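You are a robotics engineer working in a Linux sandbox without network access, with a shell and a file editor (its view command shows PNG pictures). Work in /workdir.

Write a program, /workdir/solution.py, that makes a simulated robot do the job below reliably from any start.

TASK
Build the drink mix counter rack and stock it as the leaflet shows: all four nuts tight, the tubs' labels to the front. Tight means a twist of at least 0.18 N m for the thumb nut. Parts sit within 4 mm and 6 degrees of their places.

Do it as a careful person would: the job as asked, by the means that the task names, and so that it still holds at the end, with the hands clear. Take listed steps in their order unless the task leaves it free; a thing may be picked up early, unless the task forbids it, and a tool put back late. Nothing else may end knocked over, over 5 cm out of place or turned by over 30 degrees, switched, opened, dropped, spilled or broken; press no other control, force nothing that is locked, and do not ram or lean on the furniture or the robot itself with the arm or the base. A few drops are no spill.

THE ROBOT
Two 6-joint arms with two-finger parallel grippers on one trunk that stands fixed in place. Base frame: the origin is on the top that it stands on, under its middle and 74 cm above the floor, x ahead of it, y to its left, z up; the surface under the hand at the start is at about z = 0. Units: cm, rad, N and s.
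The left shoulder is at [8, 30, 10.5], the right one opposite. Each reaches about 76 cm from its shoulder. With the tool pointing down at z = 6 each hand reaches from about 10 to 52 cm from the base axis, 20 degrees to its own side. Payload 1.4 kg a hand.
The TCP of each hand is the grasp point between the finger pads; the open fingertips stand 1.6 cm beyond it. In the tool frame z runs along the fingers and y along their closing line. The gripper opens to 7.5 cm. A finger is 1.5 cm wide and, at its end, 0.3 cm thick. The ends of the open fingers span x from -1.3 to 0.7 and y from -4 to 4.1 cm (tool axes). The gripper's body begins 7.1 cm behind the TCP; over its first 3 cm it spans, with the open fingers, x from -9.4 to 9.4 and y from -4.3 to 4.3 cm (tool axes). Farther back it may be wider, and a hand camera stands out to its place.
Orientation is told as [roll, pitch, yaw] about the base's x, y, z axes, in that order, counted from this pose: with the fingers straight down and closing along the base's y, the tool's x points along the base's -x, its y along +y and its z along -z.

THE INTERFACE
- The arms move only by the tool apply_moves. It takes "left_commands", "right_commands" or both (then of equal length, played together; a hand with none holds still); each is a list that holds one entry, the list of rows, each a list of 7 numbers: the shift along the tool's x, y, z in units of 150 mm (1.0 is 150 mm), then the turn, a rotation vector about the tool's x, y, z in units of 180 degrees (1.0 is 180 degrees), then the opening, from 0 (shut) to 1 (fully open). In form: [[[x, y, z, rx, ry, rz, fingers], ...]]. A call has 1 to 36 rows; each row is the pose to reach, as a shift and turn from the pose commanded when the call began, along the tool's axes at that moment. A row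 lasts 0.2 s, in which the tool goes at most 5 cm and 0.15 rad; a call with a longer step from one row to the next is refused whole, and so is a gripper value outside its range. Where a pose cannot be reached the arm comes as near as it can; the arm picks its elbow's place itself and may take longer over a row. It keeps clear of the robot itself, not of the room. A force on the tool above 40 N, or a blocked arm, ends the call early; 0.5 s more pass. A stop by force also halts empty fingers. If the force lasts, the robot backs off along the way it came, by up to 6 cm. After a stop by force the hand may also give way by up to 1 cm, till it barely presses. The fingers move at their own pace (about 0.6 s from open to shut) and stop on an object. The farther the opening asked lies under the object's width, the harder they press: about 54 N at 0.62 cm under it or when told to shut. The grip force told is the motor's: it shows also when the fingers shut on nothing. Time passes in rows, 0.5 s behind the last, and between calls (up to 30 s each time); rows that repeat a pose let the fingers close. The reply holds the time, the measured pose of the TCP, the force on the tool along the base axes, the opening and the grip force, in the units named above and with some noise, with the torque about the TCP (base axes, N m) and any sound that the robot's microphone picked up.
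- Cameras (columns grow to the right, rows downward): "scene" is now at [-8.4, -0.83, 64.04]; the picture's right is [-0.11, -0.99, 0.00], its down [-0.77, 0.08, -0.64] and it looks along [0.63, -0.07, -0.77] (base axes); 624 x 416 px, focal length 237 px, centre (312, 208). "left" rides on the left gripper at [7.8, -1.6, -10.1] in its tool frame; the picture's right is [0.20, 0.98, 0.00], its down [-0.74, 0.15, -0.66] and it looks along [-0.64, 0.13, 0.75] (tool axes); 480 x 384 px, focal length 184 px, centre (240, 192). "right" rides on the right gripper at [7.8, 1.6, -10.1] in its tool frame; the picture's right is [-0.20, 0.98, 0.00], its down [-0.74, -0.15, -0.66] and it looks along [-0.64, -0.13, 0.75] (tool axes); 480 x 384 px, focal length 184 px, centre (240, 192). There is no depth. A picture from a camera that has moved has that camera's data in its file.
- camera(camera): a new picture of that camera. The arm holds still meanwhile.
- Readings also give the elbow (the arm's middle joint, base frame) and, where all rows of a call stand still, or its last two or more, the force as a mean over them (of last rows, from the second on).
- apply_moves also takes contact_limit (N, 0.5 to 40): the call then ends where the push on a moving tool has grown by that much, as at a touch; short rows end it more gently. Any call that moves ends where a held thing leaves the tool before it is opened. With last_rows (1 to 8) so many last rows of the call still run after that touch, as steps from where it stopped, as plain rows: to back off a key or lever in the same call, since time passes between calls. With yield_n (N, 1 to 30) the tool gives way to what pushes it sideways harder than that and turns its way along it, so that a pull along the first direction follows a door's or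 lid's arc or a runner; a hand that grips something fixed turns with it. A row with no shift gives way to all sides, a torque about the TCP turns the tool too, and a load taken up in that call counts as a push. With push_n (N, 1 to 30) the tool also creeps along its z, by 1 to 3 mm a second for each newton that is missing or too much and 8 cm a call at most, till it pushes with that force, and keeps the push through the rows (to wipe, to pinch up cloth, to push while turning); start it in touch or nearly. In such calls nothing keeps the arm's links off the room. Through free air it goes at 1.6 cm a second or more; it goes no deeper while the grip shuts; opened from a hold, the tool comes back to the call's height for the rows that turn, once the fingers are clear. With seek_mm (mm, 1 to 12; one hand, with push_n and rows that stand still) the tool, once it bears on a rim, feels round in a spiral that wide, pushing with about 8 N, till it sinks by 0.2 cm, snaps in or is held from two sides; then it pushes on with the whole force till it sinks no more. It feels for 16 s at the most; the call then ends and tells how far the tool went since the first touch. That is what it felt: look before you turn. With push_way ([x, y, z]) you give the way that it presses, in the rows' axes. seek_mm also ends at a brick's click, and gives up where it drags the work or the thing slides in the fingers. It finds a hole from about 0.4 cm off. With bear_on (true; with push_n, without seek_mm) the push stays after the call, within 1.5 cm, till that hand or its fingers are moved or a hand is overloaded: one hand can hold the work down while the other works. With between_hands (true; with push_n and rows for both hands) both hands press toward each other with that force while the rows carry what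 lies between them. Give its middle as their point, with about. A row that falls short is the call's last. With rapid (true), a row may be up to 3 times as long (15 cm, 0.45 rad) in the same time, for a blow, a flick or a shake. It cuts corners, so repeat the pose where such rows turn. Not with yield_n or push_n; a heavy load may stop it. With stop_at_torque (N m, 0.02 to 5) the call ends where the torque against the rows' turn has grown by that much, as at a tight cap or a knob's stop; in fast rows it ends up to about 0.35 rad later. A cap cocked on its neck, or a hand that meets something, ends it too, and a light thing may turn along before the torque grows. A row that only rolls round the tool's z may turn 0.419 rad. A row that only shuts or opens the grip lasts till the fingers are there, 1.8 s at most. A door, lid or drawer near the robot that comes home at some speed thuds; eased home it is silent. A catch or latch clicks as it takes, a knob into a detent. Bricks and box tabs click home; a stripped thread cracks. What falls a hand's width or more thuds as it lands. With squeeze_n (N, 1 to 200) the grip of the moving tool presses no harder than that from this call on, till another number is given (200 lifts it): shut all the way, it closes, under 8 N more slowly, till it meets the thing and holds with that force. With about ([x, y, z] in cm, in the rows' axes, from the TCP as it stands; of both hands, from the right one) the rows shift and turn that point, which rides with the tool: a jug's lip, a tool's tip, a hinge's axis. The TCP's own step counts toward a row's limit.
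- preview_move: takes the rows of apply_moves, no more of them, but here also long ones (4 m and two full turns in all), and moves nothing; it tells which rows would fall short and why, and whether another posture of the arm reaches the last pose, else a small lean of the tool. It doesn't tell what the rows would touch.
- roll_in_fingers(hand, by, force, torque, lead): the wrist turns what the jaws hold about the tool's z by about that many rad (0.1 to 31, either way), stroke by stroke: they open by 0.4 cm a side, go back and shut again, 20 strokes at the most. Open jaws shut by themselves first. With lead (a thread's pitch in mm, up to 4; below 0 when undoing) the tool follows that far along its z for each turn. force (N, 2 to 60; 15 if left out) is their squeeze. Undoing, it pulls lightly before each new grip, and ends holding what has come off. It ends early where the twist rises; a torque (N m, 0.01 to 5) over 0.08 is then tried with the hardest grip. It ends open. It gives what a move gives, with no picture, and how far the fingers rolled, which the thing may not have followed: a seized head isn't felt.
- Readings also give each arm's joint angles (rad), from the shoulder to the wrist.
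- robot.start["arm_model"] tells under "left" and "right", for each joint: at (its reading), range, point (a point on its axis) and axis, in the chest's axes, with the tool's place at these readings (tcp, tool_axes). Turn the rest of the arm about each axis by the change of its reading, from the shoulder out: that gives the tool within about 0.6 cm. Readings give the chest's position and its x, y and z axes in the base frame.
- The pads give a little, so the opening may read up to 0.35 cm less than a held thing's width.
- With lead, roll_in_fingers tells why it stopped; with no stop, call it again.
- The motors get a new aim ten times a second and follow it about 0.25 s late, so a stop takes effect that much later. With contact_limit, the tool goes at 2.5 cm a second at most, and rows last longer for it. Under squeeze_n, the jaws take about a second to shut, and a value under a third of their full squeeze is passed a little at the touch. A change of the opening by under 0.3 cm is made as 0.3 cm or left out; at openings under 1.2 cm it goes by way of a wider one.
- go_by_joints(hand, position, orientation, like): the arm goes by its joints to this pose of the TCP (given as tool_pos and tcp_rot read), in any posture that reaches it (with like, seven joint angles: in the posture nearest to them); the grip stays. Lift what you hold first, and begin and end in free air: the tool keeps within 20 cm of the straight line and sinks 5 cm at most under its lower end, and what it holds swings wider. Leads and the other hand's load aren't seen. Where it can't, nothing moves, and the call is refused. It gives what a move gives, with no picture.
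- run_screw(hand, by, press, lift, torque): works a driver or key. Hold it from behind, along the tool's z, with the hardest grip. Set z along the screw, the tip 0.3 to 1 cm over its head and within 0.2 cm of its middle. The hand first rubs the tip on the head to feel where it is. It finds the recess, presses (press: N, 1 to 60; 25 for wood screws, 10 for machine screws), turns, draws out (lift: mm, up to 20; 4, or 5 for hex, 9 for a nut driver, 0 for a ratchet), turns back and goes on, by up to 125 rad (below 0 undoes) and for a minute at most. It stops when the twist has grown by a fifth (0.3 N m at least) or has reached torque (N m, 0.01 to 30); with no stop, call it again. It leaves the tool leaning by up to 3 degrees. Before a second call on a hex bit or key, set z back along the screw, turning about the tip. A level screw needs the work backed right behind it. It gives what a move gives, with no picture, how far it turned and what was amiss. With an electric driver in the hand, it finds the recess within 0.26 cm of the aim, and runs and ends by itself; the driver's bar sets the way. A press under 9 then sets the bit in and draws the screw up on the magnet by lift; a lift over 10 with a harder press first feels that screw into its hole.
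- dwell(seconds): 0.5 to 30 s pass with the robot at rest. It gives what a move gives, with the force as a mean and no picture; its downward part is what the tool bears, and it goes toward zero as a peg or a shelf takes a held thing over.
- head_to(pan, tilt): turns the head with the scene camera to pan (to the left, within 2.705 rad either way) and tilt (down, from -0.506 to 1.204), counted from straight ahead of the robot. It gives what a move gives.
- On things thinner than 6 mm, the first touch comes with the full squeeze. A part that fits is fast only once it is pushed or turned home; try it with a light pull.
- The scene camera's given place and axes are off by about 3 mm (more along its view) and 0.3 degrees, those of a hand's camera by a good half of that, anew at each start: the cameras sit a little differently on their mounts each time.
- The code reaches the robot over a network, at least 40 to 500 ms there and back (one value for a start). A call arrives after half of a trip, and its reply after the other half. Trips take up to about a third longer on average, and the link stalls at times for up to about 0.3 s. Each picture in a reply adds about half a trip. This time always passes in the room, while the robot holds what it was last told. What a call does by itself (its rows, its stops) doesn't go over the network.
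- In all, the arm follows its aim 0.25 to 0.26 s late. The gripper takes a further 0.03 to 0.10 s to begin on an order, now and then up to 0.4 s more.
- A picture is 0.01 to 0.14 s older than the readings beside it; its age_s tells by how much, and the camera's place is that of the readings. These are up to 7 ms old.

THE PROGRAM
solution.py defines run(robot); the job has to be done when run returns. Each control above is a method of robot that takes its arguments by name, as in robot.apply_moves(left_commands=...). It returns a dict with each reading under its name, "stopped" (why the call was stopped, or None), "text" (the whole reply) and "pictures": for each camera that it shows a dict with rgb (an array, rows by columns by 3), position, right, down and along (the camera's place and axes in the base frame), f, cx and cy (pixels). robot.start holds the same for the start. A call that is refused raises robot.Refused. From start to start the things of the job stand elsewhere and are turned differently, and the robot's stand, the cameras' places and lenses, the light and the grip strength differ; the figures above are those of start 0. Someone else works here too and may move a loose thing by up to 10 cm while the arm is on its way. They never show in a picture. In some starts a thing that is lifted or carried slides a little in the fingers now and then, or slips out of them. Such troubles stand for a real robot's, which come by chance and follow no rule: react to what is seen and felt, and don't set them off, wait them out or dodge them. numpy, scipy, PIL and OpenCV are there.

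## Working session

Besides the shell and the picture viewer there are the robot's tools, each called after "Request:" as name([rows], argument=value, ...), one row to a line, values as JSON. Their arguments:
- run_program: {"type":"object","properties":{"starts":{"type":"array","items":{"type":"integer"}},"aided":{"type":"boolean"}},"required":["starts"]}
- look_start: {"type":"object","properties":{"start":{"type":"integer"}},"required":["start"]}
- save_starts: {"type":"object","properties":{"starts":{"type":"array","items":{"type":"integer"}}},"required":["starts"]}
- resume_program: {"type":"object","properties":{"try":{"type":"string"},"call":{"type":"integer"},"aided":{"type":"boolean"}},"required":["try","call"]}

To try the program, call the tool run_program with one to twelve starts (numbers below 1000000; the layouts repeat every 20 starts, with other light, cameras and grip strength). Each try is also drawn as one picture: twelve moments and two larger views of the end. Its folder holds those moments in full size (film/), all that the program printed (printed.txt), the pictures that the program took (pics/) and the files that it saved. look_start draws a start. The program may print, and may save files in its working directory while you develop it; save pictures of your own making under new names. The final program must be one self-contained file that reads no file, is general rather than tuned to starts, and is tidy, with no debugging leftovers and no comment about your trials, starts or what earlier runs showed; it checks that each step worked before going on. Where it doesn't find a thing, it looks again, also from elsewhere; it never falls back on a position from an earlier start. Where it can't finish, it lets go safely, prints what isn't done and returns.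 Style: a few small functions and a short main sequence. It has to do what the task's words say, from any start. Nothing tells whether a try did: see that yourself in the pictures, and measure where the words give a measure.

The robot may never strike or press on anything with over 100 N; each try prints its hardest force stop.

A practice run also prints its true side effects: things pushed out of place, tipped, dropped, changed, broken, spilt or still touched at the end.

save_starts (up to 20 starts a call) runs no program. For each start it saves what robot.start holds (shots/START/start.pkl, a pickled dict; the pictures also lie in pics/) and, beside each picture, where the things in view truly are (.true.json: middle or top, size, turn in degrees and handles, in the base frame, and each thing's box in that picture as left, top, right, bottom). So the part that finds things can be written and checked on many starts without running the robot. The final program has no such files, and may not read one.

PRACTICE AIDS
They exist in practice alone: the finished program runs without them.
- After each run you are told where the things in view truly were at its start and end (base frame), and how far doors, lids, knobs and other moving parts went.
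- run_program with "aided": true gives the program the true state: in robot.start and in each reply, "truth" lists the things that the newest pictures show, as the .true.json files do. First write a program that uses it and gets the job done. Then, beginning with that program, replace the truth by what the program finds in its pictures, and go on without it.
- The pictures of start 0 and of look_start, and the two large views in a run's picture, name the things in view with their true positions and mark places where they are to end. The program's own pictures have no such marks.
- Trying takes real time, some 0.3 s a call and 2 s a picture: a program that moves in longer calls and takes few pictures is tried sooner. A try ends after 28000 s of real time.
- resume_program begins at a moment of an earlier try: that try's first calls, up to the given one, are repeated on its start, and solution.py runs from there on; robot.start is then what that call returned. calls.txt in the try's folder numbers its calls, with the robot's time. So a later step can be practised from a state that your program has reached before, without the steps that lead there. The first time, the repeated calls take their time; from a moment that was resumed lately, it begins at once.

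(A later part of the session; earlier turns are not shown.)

```bash
cd /workdir; ls; wc -l src/*; cat tools/build.sh; ls runs | tail -12; tail -30 runs/045_start141/dev.txt | cut -c1-220
```

```text
dev
o001.jpg
o002.jpg
o003.jpg
o004.jpg
o005.jpg
o006.jpg
o007.jpg
o008.jpg
o009.jpg
o010.jpg
o011.jpg
o012.jpg
o013.jpg
o014.jpg
o015.jpg
o016.jpg
o017.jpg
o018.jpg
o019.jpg
o020.jpg
o021.jpg
o185.jpg
pics
runs
shots
solution.py
src
start0
tools
view
   259 src/a_shapes.py
   374 src/b_belief.py
   354 src/c_arm.py
   271 src/d_world.py
   248 src/e_find.py
   467 src/f_handle.py
   231 src/g_steps.py
   184 src/h_build.py
    96 src/i_nuts.py
    60 src/j_tubs.py
   128 src/k_main.py
  2672 total
#!/bin/bash
# build.sh [dev files...] -> solution.py
cd /workdir
cat src/[a-z]_*.py "$@" > solution.py
cp solution.py tools/sol.py
044_start2004
044_start2005
044_start3006
044_start3007
045_start141
045_start145
045_start146
045_start147
045_start149
045_start154
045_start157
045_start159
[645 1105s] TROUBLE withdraw the right hand was stopped: out of reach 
[645 1105s] recover
[646 1106s]   CALL apply_moves {} None [-0.6, -0.1, 0.1] [0.01, 0.0, 0.0] 4.18 {}
[646 1106s]   TEXT right hand out of reach, approached as far as the arm can: row 1 (row 1: the arm would meet the other arm; short by 0.5 cm and 0.0 rad)
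[646 1106s] TROUBLE withdraw the right hand was stopped: out of reach 
[646 1106s] recover
[647 1107s]   CALL apply_moves {} None [1.2, 0.1, -0.5] [0.02, 0.01, -0.03] 4.18 {}
[647 1107s]   TEXT right hand out of reach, approached as far as the arm can: row 1 (row 1: the arm would meet the other arm; short by 0.5 cm and 0.0 rad)
[647 1107s] TROUBLE withdraw the right hand was stopped: out of reach 
[647 1107s] recover
[648 1108s]   CALL apply_moves {} None [-1.3, 0.0, -0.5] [0.01, 0.0, -0.03] 4.18 {}
[648 1108s]   TEXT right hand out of reach, approached as far as the arm can: row 1 (row 1: the arm would meet the other arm; short by 0.5 cm and 0.0 rad)
[648 1108s] TROUBLE withdraw the right hand was stopped: out of reach 
[648 1108s] recover
[649 1108s]   CALL apply_moves {} None [-0.4, -0.1, -0.5] [0.0, 0.0, 0.06] 4.18 {}
[649 1108s]   TEXT right hand out of reach, approached as far as the arm can: row 1 (row 1: the arm would meet the other arm; short by 0.5 cm and 0.0 rad)
[649 1108s] TROUBLE withdraw the right hand was stopped: out of reach 
[649 1108s] recover
[650 1109s]   CALL apply_moves {} None [-0.6, -0.5, -1.4] [0.01, -0.04, 0.01] 4.18 {}
[650 1109s]   TEXT right hand out of reach, approached as far as the arm can: row 1 (row 1: the arm would meet the other arm; short by 0.4 cm and 0.0 rad)
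[650 1109s] TROUBLE withdraw the right hand was stopped: out of reach 
[650 1109s] recover
[651 1110s]   CALL apply_moves {} None [0.2, -0.3, 0.0] [-0.01, -0.01, 0.0] 4.18 {}
[651 1110s]   TEXT right hand out of reach, approached as far as the arm can: row 1 (row 1: the arm would meet the other arm; short by 0.4 cm and 0.0 rad)
[651 1110s] TROUBLE withdraw the right hand was stopped: out of reach 
[651 1110s] recover
[652 1111s]   CALL apply_moves {} None [0.5, 1.1, -0.7] [-0.03, 0.02, 0.01] 4.18 {}
[652 1111s]   TEXT right hand out of reach, approached as far as the arm can: row 1 (row 1: the arm would meet the other arm; short by 0.4 cm and 0.0 rad)
[652 1111s] TROUBLE withdraw the right hand was stopped: out of reach 
[652 1111s] CHECKPOINT fail
```

```bash
cd /workdir; cat src/c_arm.py
```

```text
# ---------------------------------------------------------------- the arms

JOINTS = [0, 1, 3, 4, 5, 6]
FRICTION = np.array([0.2, 0.45, 0.35, 0.25, 0.3, 0.25]) * DEG
FULL_GAP, TIP, LIMBS = 7.5, 1.6, 14
OUT_OF_REACH = "out of reach"
FINGER_HULL = np.array([(x, y, TIP + 0.05) for x in (-0.6, 0.6) for y in (0, 0.3)]
                       + [(x, y, z) for x, z in ((0.8, -6), (0.8, -7), (-8, -6), (-8, -7)) for y in (0, 2.2)])
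BODY_HULL = np.array([(x, y, z) for x in (-10.3, 0.9) for y in (-5.8, 5.8) for z in (-6.3, -10)] + [(2, 0, -12.5)])
# A finger is a blade that widens toward the tool's -x. Rows of balls: z, their centres' ends in x, count, radius.
FINGER_BALLS = np.array([(x, 0.7 * r - 0.05, z, r) for z, ends, count, r in (
    (1.27, (-0.3, 0.3), 2, 0.33), (0.45, (-1, 0.3), 3, 0.42), (-0.6, (-1.8, 0.2), 3, 0.55), (-1.8, (-2.7, 0), 3, 0.7),
    (-3.3, (-4, -0.2), 3, 0.95), (-5.1, (-6.2, -0.5), 4, 1.2), (-6.6, (-9.2, -0.6), 5, 1.3))
    for x in np.linspace(*ends, count)])
BODY_BALLS = np.array([(x, y, -8.6, 1.7) for x in (-8.6, -6, -3.4, -0.8) for y in (-2.7, 0, 2.7)]
                      + [(-4.4, 0, z, 3.1) for z in (-11, -14, -17)] + [(-8.7, 0, -10.8, 1.8)]
                      + [(x, 0, -11.7, 1.3) for x in (0, 2, 4, 6)])
TRUNK = Shape([[(4.5, 7.5), (y - 9.6, y + 9.6), (0, 4.2)] for y in (-30, 30)],
              rounds=[(-0.2, 0, 3.7, 0, 3.7), (0, 0, 2.2, 0, 65)], spacing=20)


def ball_gaps(some, others):
    """For each row, the least distance between two sets of balls."""
    a, b = np.float32(some[..., :3]), np.float32(others[..., :3]).transpose(0, 2, 1)
    squares = (a * a).sum(2, keepdims=True) + (b * b).sum(1, keepdims=True) - 2 * a @ b
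    return ((np.sqrt(abs(squares)) - np.float32(others[:, None, :, 3])).min(2) - some[..., 3]).min(1)


class Arm:
    """An arm's kinematics, its calibration and its moves.

    The calibration is: the twists of its foot and of its camera's mount, and for each joint an offset, sag by
    gravity's torque, play taken up by gravity, play taken up by the last motion, and a passing remainder.
    """
    FOOT, MOUNT, TERMS, PASSING = slice(0, 6), slice(6, 12), slice(12, 42), slice(36, 42)
    REMAINDER = np.array([0.06, 0.04, 0.04, 0.08, 0.08, 0.1]) * DEG

    def __init__(self, robot, belief, side):
        self.robot, self.belief, self.side, self.sign = robot, belief, side, 1 if side == "left" else -1
        start = robot.start
        model, chest = start["arm_model"][side], pose(np.array(start["chest axes"]).T, start["chest position"])
        self.home, self.limits = np.array(model["at"])[JOINTS], np.array(model["range"])[JOINTS]
        self.pivots = carry(chest, model["point"])[JOINTS]
        self.axes = np.array(model["axis"])[JOINTS] @ chest[:3, :3].T
        self.axes /= norm(self.axes, axis=1)[:, None]
        self.screws = np.zeros((6, 4, 4))
        for screw, axis, pivot in zip(self.screws, self.axes, self.pivots):
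            screw[:3, :3], screw[:3, 3] = cross_matrix(axis), np.cross(pivot, axis)
        self.tool = chest @ pose(Rotation.from_matrix(np.array(model["tool_axes"]).T).as_matrix(), model["tcp"])
        self.lens = Lens(start["pictures"][side])
        self.mount = inv(self.read_pose(start)) @ given_pose(start["pictures"][side])
        self.mean = np.zeros(42)
        self.slots = belief.join(self, np.r_[
            spread((1.2, 0.8, 0.5), (0.6, 0.8, 0.3)), spread(0.18, 0.2), np.array([1, 1, 1.2, 2.5, 2, 4]) * DEG,
            np.array([0, 0.1, 0.15, 0.8, 1, 0]) * DEG, np.array([0, 0, 0, 0.15, 0.15, 0]) * DEG,
            np.array([0.1, 0.02, 0.02, 0.03, 0.04, 0.06]) * DEG, self.REMAINDER])
        self.q, self.lead, self.drift, self.friction = self.home, np.zeros(6), np.zeros(6), FRICTION
        self.opening, self.held = FULL_GAP, None
        self.read(start)

    # kinematics

    def links(self, Q):
        """For each row of joint angles, how each link has moved from home."""
        angle = (np.atleast_2d(Q) - self.home)[..., None, None]
        moves = np.eye(4) + np.sin(angle) * self.screws + (1 - np.cos(angle)) * (self.screws @ self.screws)
        for k in range(1, 6):
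            moves[:, k] = moves[:, k - 1] @ moves[:, k]
        return moves

    def nominal(self, Q):
        return self.links(Q)[:, 5] @ self.tool

    def joint_lines(self, moves):
        turned = moves[..., :3, :3]
        return ((turned @ self.pivots[..., None])[..., 0] + moves[..., :3, 3], (turned @ self.axes[..., None])[..., 0])

    def error_terms(self, Q, drift=0.0):
        """What the joints' five kinds of error are proportional to."""
        moves = self.links(Q)
        points, axes = self.joint_lines(moves)
        masses = np.stack([(points[:, 1] + points[:, 2]) / 2, (points[:, 2] + points[:, 3]) / 2, points[:, 3],
                           points[:, 4], (moves[:, 5] @ self.tool @ [0, 0, -10, 1])[:, :3]], 1)
        borne = np.triu(np.ones((6, 5)), -1) * [1.3, 1.0, 0.4, 0.4, 0.7]
        levers = borne @ masses - borne.sum(1)[:, None] * points
        torque = (np.cross(levers, [0, 0, -0.098]) * axes).sum(2)
        ones = np.ones_like(torque)
        return np.stack([ones, torque, np.tanh(torque / 0.1), ones * drift, ones], 1)

    def joint_errors(self, Q, drift=0.0):
        return (self.error_terms(Q, drift) * self.mean[self.TERMS].reshape(5, 6)).sum(1)

    def foot(self):
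        at = shift(*self.pivots[0])
        return at @ from_twist(self.mean[self.FOOT]) @ inv(at)

    def true_links(self, Q, drift=0.0):
        return self.foot() @ self.links(Q + self.joint_errors(Q, drift))

    def poses(self, Q, drift=0.0):
        return self.true_links(np.atleast_2d(Q), drift)[:, 5] @ self.tool

    def pose(self):
        return self.poses(self.q, self.drift)[0]

    def jacobian(self):
        J = np.zeros((6, 42))
        points, axes = self.joint_lines(self.true_links(self.q, self.drift))
        by_joint = np.r_[np.cross(points[0], axes[0]).T, axes[0].T]
        J[:, self.FOOT] = adjoint(self.foot() @ shift(*self.pivots[0]))
        J[:, self.TERMS] = np.tile(by_joint, 5) * self.error_terms(self.q, self.drift).ravel()
        whole = np.zeros((6, len(self.belief.cov)))
        whole[:, self.slots] = J
        return whole

    def true_mount(self):
        return self.mount @ from_twist(self.mean[self.MOUNT])

    def camera_pose(self):
        return self.pose() @ self.true_mount()

    def camera_jacobian(self):
        J = self.jacobian()
        J[:, self.slots[self.MOUNT]] = adjoint(self.camera_pose())
        return J

    def nudge(self, change):
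        self.mean = self.mean + change

    def solve_nominal(self, targets, seed=None):
        """Joint angles for the nominal arm, and whether they reach the targets."""
        if seed is None:
            wrist = targets[:, :2, 3] - 17 * targets[:, :2, 2] - self.pivots[0, :2]
            bearing = np.arctan2(wrist[:, 1], wrist[:, 0])
            Q = np.tile([0, 0.3, 1.5, 1.0, np.pi / 2, 0], (len(targets), 1))
            Q[:, 0] = bearing * self.axes[0, 2]
            Q[:, 5] = wrap(np.arctan2(-targets[:, 0, 1], targets[:, 1, 1]) - bearing) * self.sign
        else:
            Q = np.tile(seed, (len(targets), 1))
        for _ in range(18):
            moves = self.links(Q)
            T, (points, axes) = moves[:, 5] @ self.tool, self.joint_lines(moves)
            miss = np.c_[targets[:, :3, 3] - T[:, :3, 3],
                         15 * Rotation.from_matrix(targets[:, :3, :3] @ T[:, :3, :3].transpose(0, 2, 1)).as_rotvec()]
            if abs(miss).max() < 1e-4:
                break
            J = np.concatenate([np.cross(axes, T[:, None, :3, 3] - points), 15 * axes], 2)
            step = np.linalg.solve(J @ J.transpose(0, 2, 1) + 0.05 * np.eye(6), J @ miss[..., None])[..., 0]
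            Q = Q + step / np.maximum(1, abs(step).max(1, keepdims=True) / 0.5)
        return wrap(Q), abs(miss).max(1) < 0.02

    def solve(self, targets, seed=None):
        """Motor angles for true tool poses, and each one's room to the joints' ends (below 0: out of reach)."""
        Q, reached = self.solve_nominal(inv(self.foot()) @ np.reshape(targets, (-1, 4, 4)), seed)
        Q = Q - self.joint_errors(Q - self.joint_errors(Q))
        return Q, np.where(reached, self.room(Q), -1)

    def room(self, Q):
        """How far the joints are from their ends, and from postures that are stretched or lean back too far."""
        Q = np.atleast_2d(Q)
        low, high = self.limits.T + [[0, 0, 0.5, 0, 0.42, 0], [0, 0, 0, 0, -0.42, 0]]
        wrist = self.joint_lines(self.links(Q * [0, 1, 1, 1, 1, 1]))[0][:, 3, 0] - self.pivots[0, 0]
        return np.minimum(np.minimum(Q - low, high - Q).min(1), wrist / 20)

    def bearing(self, place):
        return np.arctan2(place[1] - self.pivots[0, 1], place[0] - self.pivots[0, 0])

    def lifted(self, T, up, tip):
        """The tool pose raised by `up` and tipped away from the shoulder, which gives the wrist more room."""
        bearing = turn(z=self.bearing(T[:3, 3]))
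        return shift(*T[:3, 3] + [0, 0, up]) @ bearing @ turn(y=-tip) @ inv(bearing) @ pose(T[:3, :3])

    def raised(self, q):
        """Some motor angles that lift the hand from these."""
        T = self.poses(q)[0]
        Q, room = self.solve([self.lifted(T, up, tip * up) for up in (3, 6, 10, 15) for tip in (0, 0.02, 0.045)], q)
        return Q[room > 0]

    def parked(self):
        return self.ahead(self.sign * 97 * DEG, 42, 29, 55 * DEG)

    def is_parked(self):
        return self.miss(self.parked()) < 8

    def ahead(self, bearing, reach, height, pitch):
        """A pose in the arm's own plane."""
        place = self.pivots[0, :2] + reach * np.array([np.cos(bearing), np.sin(bearing)])
        return pointing((*place, height), bearing, pitch)

    def balls(self, Q, gap):
        """Balls (x, y, z, radius) that stand for the arm, for each row of angles. The fingers' come last."""
        moves = self.true_links(np.atleast_2d(Q))
        points, axes = self.joint_lines(moves)
        shoulder, elbow, wrist, motor = points[:, 1], points[:, 2], points[:, 3], points[:, 4]
        forearm = elbow + moves[:, 2, :3, :3] @ self.forearm_offset()
        limbs = [(shoulder + t * (elbow - shoulder), 4.2) for t in (0, 0.25, 0.5, 0.75)] + [(elbow, 5.5)]
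        limbs += [(forearm + t * (wrist - forearm), 4.0) for t in (0, 0.2, 0.4, 0.6, 0.8, 1)]
        out = axes[:, 4] * self.sign
        limbs += [(motor + 0.5 * out, 3.3), (motor + 2.8 * out, 3.8), ((motor + wrist) / 2 + 1.7 * out, 2.7)]
        fingers = FINGER_BALLS + [0, gap / 2, 0, 0]
        hand = np.r_[BODY_BALLS, [(*carry(self.mount, (0, 0, -1.2)), 1.9)], fingers, fingers * [1, -1, 1, 1]]
        T = moves[:, 5] @ self.tool
        centres = np.concatenate([np.stack([p for p, _ in limbs], 1),
                                  hand[:, :3] @ T[:, :3, :3].transpose(0, 2, 1) + T[:, None, :3, 3]], 1)
        radii = np.r_[[r for _, r in limbs], hand[:, 3]]
        return np.concatenate([centres, np.broadcast_to(radii[:, None], (len(T), len(radii), 1))], 2)

    def own_gaps(self, Q, balls):
        """For each row, about how far the balls are from where the robot refuses to go, going by its readings."""
        as_read = balls[:, 5:, :3] + (self.nominal(Q) - self.poses(Q))[:, None, :3, 3]
        gaps = TRUNK.distance(as_read.reshape(-1, 3)).reshape(len(Q), -1) - balls[:, 5:, 3]
        return np.minimum(gaps.min(1) - 1.6, ball_gaps(balls[:, LIMBS:], balls[:, :5]) - 0.8)

    def is_let(self, T, gap):
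        """Whether the robot lets the tool come to this pose, and a little farther. Near its body, it is asked."""
        Q = self.solve([T @ shift(z=-8), T @ shift(z=0.6)])[0]
        if self.own_gaps(Q, self.balls(Q, gap))[1] > 1.5:
            return True
        rows = [[*row[:6], gap / FULL_GAP] for row in self.rows([*np.linspace(self.q, Q[0], 10), Q[1]])]
        text = self.robot.preview_move(**{self.side + "_commands": [rows]})["text"]
        return not ("robot's body" in text and "no clear posture" in text)

    def forearm_offset(self):
        """The forearm begins 6 cm beside the elbow's axis."""
        along = self.pivots[3] - self.pivots[2]
        return carry(turn(*self.axes[2] * -76 * DEG), 6 * along / norm(along))

    def hulls(self, gap):
        """The gripper as its own camera sees it."""
        finger = FINGER_HULL + [0, gap / 2, 0]
        return [carry(inv(self.true_mount()), hull) for hull in (finger, finger * [1, -1, 1], BODY_HULL)]

    def view(self, picture):
        self.note_pose(given_pose(picture) @ inv(self.mount), self.q)
        return View(picture, self, self.hulls(self.gap))

    # readings

    def read_pose(self, reply):
        axes = Rotation.from_euler("xyz", reply[self.side + "_tcp_rot"]).as_matrix()
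        return pose(axes, reply[self.side + "_tool_pos"]) @ DOWN

    def read(self, reply):
        self.reply, self.gap = reply, reply[self.side + "_finger_gap"]
        self.note_pose(self.read_pose(reply), np.array(reply[self.side + "_joint angles"])[JOINTS])

    def note_pose(self, T, seed):
        q = self.solve_nominal(T[None], seed)[0][0]
        went, self.q = q - self.q, q
        self.lead = self.lead - went
        self.drift = np.clip(self.drift + went / (0.1 * DEG), -1, 1)
        keep = np.exp(-0.02 - abs(went).max() / 0.1)
        self.mean = np.r_[self.mean[:36], self.mean[self.PASSING] * keep]
        self.belief.loosen(self.slots[self.PASSING], self.REMAINDER * np.sqrt(1 - keep ** 2), keep)

    # moves

    def rows(self, aims):
        origin = inv(self.nominal(self.q + self.lead)[0])
        return [[*map(float, to_twist(origin @ T) / ([15] * 3 + [np.pi] * 3)), self.opening / FULL_GAP]
                for T in self.nominal(aims)]

    def send(self, aims, **options):
        return move({self: aims}, **options)

    def follow(self, path, free=True, **options):
        """Goes through the motor angles of the path, a row each, leading each joint by its friction."""
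        aims, start, last, lead = [], self.q, self.q, self.lead
        for q in path:
            going = abs(q - last) > 0.025 * DEG
            lead = np.where(going, np.sign(q - last) * self.friction, lead)
            last = np.where(going, q, last)
            aims.append(last + lead)
        for rows in np.array_split(np.array(aims), (len(aims) + 29) // 30):
            stopped = self.send(rows, **options)
            if stopped:
                return stopped
        if free and not self.is_held_up():
            behind = np.clip(np.sign(lead) * (last - self.q), -0.5 * DEG, 0.5 * DEG) * (abs(last - start) > DEG)
            self.lead, self.friction = lead, np.clip(self.friction + 0.08 * behind, 0.1 * DEG, 1.0 * DEG)
        return None

    def is_held_up(self):
        return abs(self.lead).max() > 2 * DEG and norm(self.reply[self.side + "_ft_force"]) > 14

    def travel(self, corners, speed):
        """Goes along straight lines in joint space at `speed` cm a row, gently stopping at each corner."""
        path = []
        for start, end in zip([self.q, *corners], corners):
            T = self.nominal(np.linspace(start, end, 30))
            turns = (Rotation.from_matrix(T[:-1, :3, :3]).inv() * Rotation.from_matrix(T[1:, :3, :3])).magnitude()
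            effort = np.r_[0, np.cumsum(np.maximum(norm(np.diff(T[:, :3, 3], axis=0), axis=1) / speed, turns / 0.115))]
            count = int(effort[-1]) + 3
            pace = np.minimum(1, np.minimum(np.arange(1, count + 1), np.arange(count, 0, -1)) / 2.5)
            parts = np.interp(np.cumsum(pace) / pace.sum() * effort[-1], effort, np.linspace(0, 1, 30))
            path += [*(start + np.outer(parts, end - start)), end]
        return self.follow(path)

    def along(self, poses):
        """Motor angles for a chain of true poses that begins near the present one."""
        Q, room = self.solve(np.r_[[self.pose()], poses], None if len(poses) > 12 else self.q)
        if room[-1] < -0.03:
            raise Trouble(f"the {self.side} hand cannot reach that far")
        return Q[1:] + (self.q - Q[0])

    def line(self, target, step=1.0, turn_step=0.1):
        """Motor angles along the straight way to a true pose."""
        here = self.pose()
        way = to_twist(inv(here) @ target)
        count = int(max(norm(way[:3]) / step, norm(way[3:]) / turn_step)) + 1
        return self.along([between(here, target, k / count) for k in range(1, count + 1)])

    def slide(self, target, step=1.0, **options):
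        stopped = self.follow(self.line(target, step), **options)
        if stopped:
            raise Trouble(f"the {self.side} hand was stopped: {stopped}")

    def advance(self, target):
        """Goes slowly toward a pose that may be blocked. The soft joints keep the push gentle."""
        self.slide(target, 0.4, free=False)

    def miss(self, target, lever=8.0):
        way = to_twist(inv(self.pose()) @ target)
        return np.hypot(norm(way[:3]), lever * norm(way[3:]))

    def settle(self, target, within=0.06, lever=8.0):
        """Corrects the pose till it is that near to the target, or three times."""
        for _ in range(3):
            if self.miss(target, lever) > within:
                self.slide(target)
                if self.is_held_up():
                    return

    def grip(self, gap, force=200):
        self.opening = min(gap, FULL_GAP)
        self.send([self.q + self.lead], squeeze_n=force)


def move(aims, **options):
    """One call in which each arm gets a row for each of its sets of angles. Returns why it was stopped, or None."""
    jump = max(abs(rows[0] - arm.q - arm.lead).max() for arm, rows in aims.items())
    aims = {arm: np.r_[np.linspace(arm.q + arm.lead, rows[0], int(jump / 0.03) + 2)[1:-1][:36 - len(rows)], rows]
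            if jump > 0.05 else np.array(rows) for arm, rows in aims.items()}
    robot, short = next(iter(aims)).robot, False
    reply = robot.apply_moves(**{arm.side + "_commands": [arm.rows(rows)] for arm, rows in aims.items()}, **options)
    for arm, rows in aims.items():
        arm.lead = rows[-1] - arm.q
        arm.read(reply)
        if reply["stopped"] or "push_n" in options or OUT_OF_REACH in reply["text"]:
            short |= abs(arm.lead).max() > 3 * DEG
            arm.lead = np.zeros(6)
    return reply["stopped"] or (OUT_OF_REACH if short and OUT_OF_REACH in reply["text"] else None)
```

```bash
cd /workdir; cat src/d_world.py src/k_main.py src/j_tubs.py
```

```text
# ---------------------------------------------------------------- the scene

ON_TABLE = spread((0.5, 0.5, 0.03), (0.1, 0.1, 2))
TUMBLED = spread(0.6, 9)
SLIDING = spread((0.2, 0.05, 1.0), (1.2, 7, 1.2))
ASKEW = {"frame": spread((0.3, 1.2, 0.5), (5, 4, 1.5)), "sign": spread((1.5, 0.3, 0.6), (6, 4, 1.5)),
         "shelf": spread((0.3, 0.3, 0.6), (4, 3, 1.5)), "tub": TUMBLED}
JOINT_LEVERS = np.array([35, 35, 25, 18, 18, 8])
POLE = Shape(rounds=[(0.5, 0, 4.8, 0, 2.5), (0, 0, 2.5, 0, 65)])
ARM_PLATE = Shape([[(-3.7, 3.7), (-10.2, 10.2), (0, 0.6)]], rounds=[(0, 0, 5.5, 0, 9)])
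LEAFLET = Shape([[(0, 15), (-24, 26), (0, 35)]], spacing=20)
RIGHT_OF_US = Shape([[(12, 70), (-40, 0), (0, 7)], [(52, 70), (-40, 0), (0, 32)]], spacing=20)
LEFT_OF_US = Shape([[(-5, 60), (3, 40), (0, 13)], [(30, 60), (5, 40), (0, 32)]], spacing=20)


class World:
    """The robot, the parts that have been found, and what else stands in the way."""

    def __init__(self, robot):
        self.robot, self.belief = robot, Belief()
        self.head = Head(self.belief)
        self.arms = self.left, self.right = [Arm(robot, self.belief, side) for side in ("left", "right")]
        self.things, self.right_end, self.left_end, self.surveyed, self.troubles = [], -60, 58, False, 0
        self.fixtures = {"pole": (POLE, np.eye(4))} | {arm.side: (ARM_PLATE, shift(*arm.pivots[0, :2])) for arm in self.arms}

    def add(self, kind, local, sigma=ON_TABLE, parent=None, flavour=None):
        self.things.append(Thing(self.belief, kind, local, sigma, parent, flavour))
        return self.things[-1]

    def all(self, kind, flavour=None):
        return [t for t in self.things if t.kind == kind and flavour in (None, t.flavour)]

    def the(self, kind):
        return self.all(kind)[0]

    def at(self, kind, T):
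        """The part of this kind that is at about that pose's place, if any."""
        return next((t for t in self.all(kind) if not t.lost and norm(t.place() - T[:3, 3]) < 2), None)

    def loose(self, kind, flavour=None):
        return [t for t in self.all(kind, flavour) if not t.placed]

    def other(self, arm):
        return self.left if arm is self.right else self.right

    def solids(self, without=()):
        return [(t.shape, t.pose()) for t in self.things if t not in without and not t.lost]

    def view(self, owner):
        return owner.view(self.robot.camera(camera=owner.side)["pictures"][owner.side])

    def balls_in(self, view):
        return np.concatenate([arm.balls(arm.q, arm.gap)[0, :LIMBS - 4 if arm is view.owner else None]
                               for arm in self.arms])

    def sight(self, view):
        """A function that makes a thing's Sighting in this view."""
        balls = self.balls_in(view)
        return lambda thing: Sighting(view, thing, self.solids(), balls)

    def study(self, view, wanted=()):
        """Fits first the things that are well known, then each of the others, and those that have shifted."""
        sight, things = self.sight(view), [t for t in self.things if not t.lost]
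        sure = [t for t in things if t not in wanted and t.doubt() < 0.45] or things
        seen = fit(self.belief, sight, sure)
        for thing in [*wanted, *[t for t in things if t not in wanted]]:
            if thing not in sure:
                seen |= fit(self.belief, sight, [thing])
            if thing in seen and isinstance(thing.parent, Arm):
                seen |= self.second_guess(sight, seen[thing], SLIDING, 0.08)
            elif thing in seen and thing in wanted and thing.kind in ASKEW and thing.parent:
                seen |= (self.second_guess(sight, seen[thing], 2 * thing.play, 0.1)
                         or self.second_guess(sight, seen[thing], ASKEW[thing.kind], 0.15, 6 * thing.shape.round))
            elif thing in seen and not seen[thing].fits and (thing in wanted or seen[thing].plain()):
                seen |= self.second_guess(sight, seen[thing], thing.play, 0.2)
        for thing, sighting in seen.items():
            thing.confirmed |= sighting.quality > 0.7 and sighting.plain()
            if thing.kind == "tub" and sighting.fits:
                read_label(self, view, thing)
        return seen

    def second_guess(self, sight, sighting, sigma, better, lean=0):
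        """Takes it that the part has shifted by about sigma, if it then fits the picture that much better and
        leans by at least so many degrees."""
        thing, means, cov = sighting.thing, self.belief.means(), self.belief.cov.copy()
        needed = max(0.65, sighting.quality + max(better, 7 / sighting.count))
        if needed < 0.97:
            thing.loosen(sigma)
            again = fit(self.belief, sight, [thing], needed).get(thing)
            if (again and again.fits and again.quality * again.count > sighting.quality * sighting.count + 4
                    and lean_of(thing.pose()) >= lean * DEG):
                return {thing: again}
        self.belief.set_means(means)
        self.belief.cov = cov
        return {}

    def load(self, arm):
        return [t for t in self.things if t.rides_on(arm) and not t.lost]

    def gaps(self, balls, without=(), cap=8.0):
        """For each row of balls, its least distance from the parts and fixtures, up to the cap."""
        solids, flat = [*self.solids(without), *self.fixtures.values()], balls.reshape(-1, 4)
        least = np.full(len(flat), cap)
        apart = cdist([carry(T, shape.centre) for shape, T in solids], flat[:, :3]) - flat[:, 3]
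        for (shape, T), distances in zip(solids, apart):
            near = np.flatnonzero(distances < cap + shape.radius)
            if len(near):
                least[near] = np.minimum(least[near], shape.distance(carry(inv(T), flat[near, :3])) - flat[near, 3])
        return least.reshape(balls.shape[:2]).min(1)

    def clearance(self, arm, Q, gap=None, without=(), bare=False, cap=8.0):
        """For each row of angles, how near the arm comes to anything; if bare, without its load and the other arm."""
        load, other = self.load(arm), self.other(arm)
        whole = arm.balls(Q, arm.gap if gap is None else gap)
        balls, T, least = whole[:, 3:], arm.poses(Q), arm.own_gaps(np.atleast_2d(Q), whole)
        if load and not bare:
            points = np.concatenate([carry(t.mean, t.shape.points) for t in load])
            points = np.pad(points @ T[:, :3, :3].transpose(0, 2, 1) + T[:, None, :3, 3], ((0, 0), (0, 0), (0, 1)))
            balls, least = np.concatenate([balls, points], 1), np.minimum(least, ball_gaps(points, whole[:, :7]))
        if not bare:
            others = other.balls(other.q, other.gap)
            others = np.concatenate([others[:, :LIMBS], others[:, LIMBS::2]], 1)
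            least = np.minimum(least, ball_gaps(np.concatenate([balls[:, :LIMBS], balls[:, LIMBS::3]], 1), others) - 1.5)
        least = np.minimum(least, (balls[..., 2] - balls[..., 3]).min(1) + 0.1)
        return np.minimum(least, self.gaps(balls, [*without, *load], cap))

    def route(self, arm, goal, margin):
        """The corners of a way to these motor angles, round everything that is in the way. A load goes low and level."""
        def clearance(Q):
            return np.minimum(self.clearance(arm, Q, cap=margin), 60 * arm.room(Q) + margin)

        def samples():
            scatter = RANDOM.normal((0, -0.1, 0, -0.05, 0, 0), (0.35, 0.35, 0.35, 0.4, 0.3, 0.6), (3000, 6))
            nodes = between_rows(arm.q, goal, RANDOM.random(3000)) + scatter * RANDOM.uniform(0.3, 1.5, (3000, 1))
            nodes = np.concatenate([arm.raised(arm.q), arm.raised(goal), nodes])
            T = arm.nominal(nodes)
            return nodes[(arm.room(nodes) > 0.02) & (T[:, 2, 3] < 48) & (T[:, 2, 2] < 0)]

        for lane in [Lane(arm, goal, leeway) for leeway in (4, 7, 10, 15) if self.load(arm)]:
            finder = WayFinder(arm.q, goal, JOINT_LEVERS, lambda Q: np.minimum(clearance(Q), lane.room(Q) + margin), margin)
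            if (way := finder.find(lambda: lane.draw_in(samples()), 8)) is not None:
                return way
        return WayFinder(arm.q, goal, JOINT_LEVERS, clearance, margin).find(samples)

    def go(self, arm, goals, margin=2.8):
        """Goes to the first of these sets of motor angles to which there is a way. Tells if there was one."""
        for _ in range(3):
            corners = next((way for goal in goals if (way := self.route(arm, goal, margin)) is not None), None)
            if corners is None:
                return False
            stopped = arm.travel(corners[1:], 3 if self.load(arm) else 3.8)
            if stopped != OUT_OF_REACH:
                break
        if stopped:
            raise Trouble(f"the {arm.side} arm was stopped on its way: {stopped}")
        return True

    def park(self, arm):
        """Swings the arm aside; if the other one shuts it in, that one first."""
        if not arm.is_parked() and not self.go(arm, arm.solve(arm.parked())[0], 3):
            if not [self.go(each, each.solve(each.parked())[0], 2) for each in (self.other(arm), arm)][1]:
                raise Trouble(f"the {arm.side} arm finds no way aside")

    def work_with(self, arm):
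        self.park(self.other(arm))
        return arm

    def fence(self, right, left):
        """Takes it that the neighbours' things begin at these values of y."""
        self.fixtures |= {"right of us": (RIGHT_OF_US, shift(y=right)), "left of us": (LEFT_OF_US, shift(y=left))}


def between_rows(start, end, parts):
    return start + np.outer(parts, end - start)


class Lane:
    """Where a load may go on its way to the goal: `leeway` higher than need be, and thrice as many degrees aslant."""

    def __init__(self, arm, goal, leeway):
        self.arm, self.ends, self.leeway = arm, arm.poses(np.array([arm.q, goal])), leeway

    def ceiling(self, T):
        heights, away = self.ends[:, 2, 3], cdist(T[:, :2, 3], self.ends[:, :2, 3])
        ramps = heights + self.leeway - 2 - 0.6 * np.maximum(0, away - 8 - 1.5 * self.leeway)
        return np.maximum(heights.min() + self.leeway, ramps.max(1))

    def room(self, Q):
        T, ups = self.arm.poses(Q), self.ends[:, 2, :3]
        slant = (cdist(T[:, 2, :3], ups).sum(1) - norm(ups[0] - ups[1])) / 2
        return np.minimum(self.ceiling(T) - T[:, 2, 3], (4 * self.leeway * DEG - slant) * 15)

    def draw_in(self, Q):
        """Motor angles near these that are in the lane."""
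        T = self.arm.poses(Q)
        ups = between_rows(*self.ends[:, 2, :3], RANDOM.random(len(T)))
        righting = np.cross(ups, T[:, 2, :3]) * (1 - self.leeway / 15 * RANDOM.random((len(T), 1)))
        T[:, :3, :3] = T[:, :3, :3] @ Rotation.from_rotvec(righting).as_matrix()
        outward = T[:, :2, 3] - self.arm.pivots[0, :2]
        T[:, :2, 3] += outward * (RANDOM.uniform(13, 46, len(T)) / norm(outward, axis=1) - 1)[:, None]
        T[:, 2, 3] = self.ceiling(T) - self.leeway * RANDOM.random(len(T)) ** 2
        Q, room = self.arm.solve(T)
        return np.r_[Q[room > 0.02], [self.arm.q]]


class WayFinder:
    """Grows a tree of straight ways from either end till the two meet, asking for less room the longer it takes."""
    STEP, BATCH = 1.5, 30

    def __init__(self, start, goal, weights, clearance, margin):
        self.ends, self.weights, self.clearance, self.margin = np.array([start, goal]), weights, clearance, margin
        self.at_ends = np.minimum(clearance(self.ends), margin) - 0.1

    def lengths(self, some, others):
        return cdist(some * self.weights, others * self.weights) + 1e-6

    def safety(self, points):
        """1 where the margin is kept, or as much of it as a near end allows; less where it is not."""
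        gaps = self.clearance(points)
        gained = (gaps[:, None] - self.at_ends) / (0.12 * self.lengths(points, self.ends))
        return np.minimum(1, np.maximum(gaps / self.margin, gained.max(1)))

    def safety_along(self, a, b):
        return self.safety(np.linspace(a, b, int(norm((b - a) * self.weights) / self.STEP) + 3)[1:])

    def grow(self, tree, targets, least, steps):
        """Lengthens the ways of the tree that end nearest to the targets, toward them. Returns the new ways."""
        stems = [tree[k] for k in self.lengths(targets, np.array([way[-1] for way in tree])).argmin(1)]
        points, going = np.array([way[-1] for way in stems]), np.arange(len(targets))
        for _ in range(steps):
            rest = targets[going] - points[going]
            length = norm(rest * self.weights, axis=1) + 1e-9
            ahead = points[going] + rest * np.minimum(1, self.STEP / length)[:, None]
            safe = self.safety(ahead) >= least
            points[going[safe]] = ahead[safe]
            going = going[safe & (length > self.STEP)]
            if not len(going):
                break
        ways = [[*stem, point] if (point != stem[-1]).any() else stem for stem, point in zip(stems, points)]
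        tree += ways
        return ways

    def shorten(self, way, least):
        """Leaves out corners where that makes the way shorter and no less safe."""
        way = np.array(way)
        costs = self.lengths(way, way) + 6
        for a, b in itertools.combinations(range(len(way)), 2):
            safety = self.safety_along(way[a], way[b])
            costs[a, b] = costs[b, a] = costs[a, b] + 15 * (1 - safety).sum() + 500 * (safety.min() < 0.9 * least)
        previous, kept = dijkstra(costs, indices=len(way) - 1, return_predecessors=True)[1], [0]
        while kept[-1] != len(way) - 1:
            kept.append(previous[kept[-1]])
        return way[kept]

    def find(self, samples, rounds=36):
        """The corners of a way, or None. samples() gives the points that the trees grow toward."""
        if self.safety_along(*self.ends).min() == 1:
            return self.ends
        trees, samples = [[[end]] for end in self.ends], samples()
        for k, side in itertools.product(range(rounds), (0, 1)):
            least = max(0.3, 1 - k / 24)
            targets = samples.take(range(k * self.BATCH, (k + 1) * self.BATCH), 0, mode="wrap")
            grown = self.grow(trees[side], targets, least, 14)
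            met = self.grow(trees[1 - side], np.array([way[-1] for way in grown]), least, 200)
            ways = [a + b[-2::-1] for a, b in zip(grown, met) if np.allclose(a[-1], b[-1])]
            if ways:
                way = min(ways, key=lambda way: norm(np.diff(way, axis=0) * self.weights, axis=1).sum())
                return self.shorten(way[::1 - 2 * side], least)
        return None


# ---------------------------------------------------------------- the job

POCKETS = list(itertools.product(STOCK, (0, 1, -1)))


def look_over(world, parts):
    """Measures these parts of the rack afresh, from both sides and from the head. Returns those that showed."""
    def shown_to(eye):
        return [part for part, sighting in world.study(world.view(eye), parts).items() if sighting.fits]

    front, middles, shown = -world.the("base").pose()[:3, 1], np.array([top_of(part).mean(0) for part in parts]), []
    for part in parts:
        part.loosen(part.play)
        part.clues = 0.3 * part.clues
    for arm in world.arms:
        for ahead, up in ((2.5, 1), (1, 1.5)):
            go_and_see(world, world.work_with(arm), middles, 23, 4, ahead * front + [0, 0.8 * arm.sign, up])
            shown += shown_to(arm)
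    world.park(arm)
    shown_to(world.head)
    return shown


def check_rack(world):
    """Looks over the rack, and sets the sign and the tubs right if they have shifted."""
    parts = world.all("sign") + world.all("tub")
    for _ in range(3):
        placed = [part for part in parts if part.placed]
        shown = look_over(world, placed)
        for part in placed:
            if part not in shown or not sits(world, part, 1.2):
                inspect(world, part)
            part.placed = sits(world, part, 1.2)
            log("   check", part, part.placed, offset(part, world.the("base").pose() @ part.seat) / spread(1, 1))
        if all(part.placed for part in parts):
            return
        if world.loose("sign"):
            fit_sign(world)
        for level, place in POCKETS:
            stock(world, level, place)
    raise Trouble("the sign or a tub does not stay at its place")


def put_away(world, thing):
    """Sets a held part down on the table, or if it cannot stand there, in the holder."""
    def way(height):
        return holder.pose() @ local @ shift(z=CHANNEL_TOP - PLATE + height)

    arm = thing.parent
    if thing.kind in LOOSE:
        move_on_table(world, best_plan(world, thing, free_spots(world, thing, [arm])))
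    else:
        holder, local = vacant_slots(world, thing)[0]
        carry_over(world, arm, thing, lambda: way(0), 0)
        enter(world, arm, thing, way, (0, 0, 0), 1.8, 1.2)
        let_go(world, arm, thing, holder, PLAY_IN_SLOT[thing.kind])


def free_hands(world, keep=()):
    """Draws the hands clear of what they touch, and puts away what they hold, except for these kinds."""
    for arm in world.arms:
        held = next(iter(world.load(arm)), None)
        if held and holds_it(arm, held):
            if world.clearance(arm, arm.q)[0] < 1:
                arm.slide(shift(z=3) @ arm.pose(), 0.6)
            continue
        if held:
            held.attach(None)
            held.missing = True
        if arm.opening == 0:
            arm.grip(arm.gap + 1)
        if world.clearance(arm, arm.q)[0] < 1:
            back_off(world, arm)
    for thing in world.things:
        if isinstance(thing.parent, Arm) and thing.kind not in keep:
            put_away(world, thing)


def recover(world):
    """Clears up after a trouble, and finds what has been lost. At first, a frame or the sign stays in the hand."""
    free_hands(world, keep=() if world.troubles == 4 else ("frame", "sign"))
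    for thing in world.things:
        if thing.missing and world.surveyed:
            find_again(world, thing)


def attempt(world, step, *arguments):
    """Does the step, and tries anew after a trouble. Returns None, or the last trouble if it never worked."""
    for world.troubles in range(8):
        try:
            if world.troubles:
                recover(world)
            step(world, *arguments)
            return None
        except (Trouble, world.robot.Refused, ValueError, IndexError) as trouble:
            last = trouble
            log("TROUBLE", step.__name__, trouble, "" if isinstance(trouble, Trouble) else traceback.format_exc())
    return last


def withdraw(world):
    free_hands(world)
    for arm in world.arms:
        world.park(arm)


SIDES = {1: "right", -1: "left"}
JOB = {"clearing the view": [swing_aside], "finding the parts": [look_around], "setting the base": [set_base],
       **{f"the {name} frame": [fit_frame, side] for side, name in SIDES.items()},
       **{f"the {level} shelf": [fit_shelf, level] for level in STEPS},
       **{f"the {level} {name} nut": [fit_nut, side, level] for level in STEPS for side, name in SIDES.items()},
       "the sign": [fit_sign],
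       **{f"{STOCK[level]} tub {k % 3 + 1}": [stock, level, place] for k, (level, place) in enumerate(POCKETS)},
       "the last check": [check_rack]}


def run(robot):
    world, steps = World(robot), list(JOB)
    expect_parts(world)
    while steps and not (trouble := attempt(world, *JOB[steps[0]])):
        steps.pop(0)
    if steps:
        print(f"Stopped, as {trouble}. Not done: {', '.join(steps)}.")
    world.surveyed = False
    if trouble := attempt(world, withdraw):
        print(f"The hands are not clear, as {trouble}.")


# ---------------------------------------------------------------- the tubs

STOCK = {"upper": "lemon", "lower": "orange"}
IN_POCKET = spread((0.13, 0.13, 0.015), (0.2, 0.2, 1))


def pocket(world, level, place):
    """The pose of a tub that stands in that pocket with its label to the front."""
    shelf = across(*[stud(world, side, level)[:3, 3] for side in (-1, 1)])
    return shelf @ shift(place * POCKET, 0, SHELF_FLOOR)


def find_label(world, tub):
    """Looks at the tub's wall, if need be from several sides, till its turn is known well enough to plan by."""
    for facing in ((-0.9, 0, 0.4), (-0.3, 0.9, 0.4), (-0.3, -0.9, 0.4)):
        if label_doubt(tub) > 25:
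            look_at(world, tub, facing)


def watch_tub(world, arm, tub, goal):
    """Brings the other hand's camera to the front of the pocket, best where it sees the tub swing in the fingers."""
    front, closing = -goal[:3, 1], (goal @ inv(tub.mean))[:3, 1]
    along = closing * np.sign(closing @ (front - [0, arm.sign, 0]))
    watch(world, arm, carry(goal, np.r_[ring(2.2, 2), ring(2.2, 7)]), front + along + [0, 0, 1])


def centre_in_pocket(world, arm, tub, goal):
    """Moves the held tub, just clear of the floor, till it hangs straight over the middle of its pocket."""
    for _ in range(7):
        arm.settle(shift(z=0.15) @ goal() @ inv(tub.mean), 0.1)
        check_load(world, arm, tub)
        miss = offset(tub, goal())
        log("   floor", miss / spread(1, 1))
        if norm(miss[:3]) > 0.9 or norm(miss[:2]) < 0.12 and miss[2] < 0.3 and norm(miss[3:]) < 1.5 * DEG:
            break
    if norm(miss[:3]) > 0.6:
        raise Trouble(f"the {tub} does not go down into its pocket")


def stock(world, level, place):
    """Sets a tub of the right flavour into that pocket, with its label to the front."""
    def goal():
        return pocket(world, level, place)

    def way(height):
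        return shift(z=height + 1.4) @ goal()

    if (tub := world.at("tub", goal())) and tub.placed:
        return
    tubs = world.loose("tub", STOCK[level])
    for tub in tubs:
        find_label(world, tub)
    _, tub, arm, _, _ = pick(world, tubs, [(goal(), 0)])
    carry_over(world, arm, tub, lambda: way(0), 0)
    watch_tub(world, arm, tub, goal())
    enter(world, arm, tub, way, (0, 0, 0), 1.1, 0.7)
    centre_in_pocket(world, arm, tub, goal)
    leave(world, arm, tub, goal(), IN_POCKET)
```

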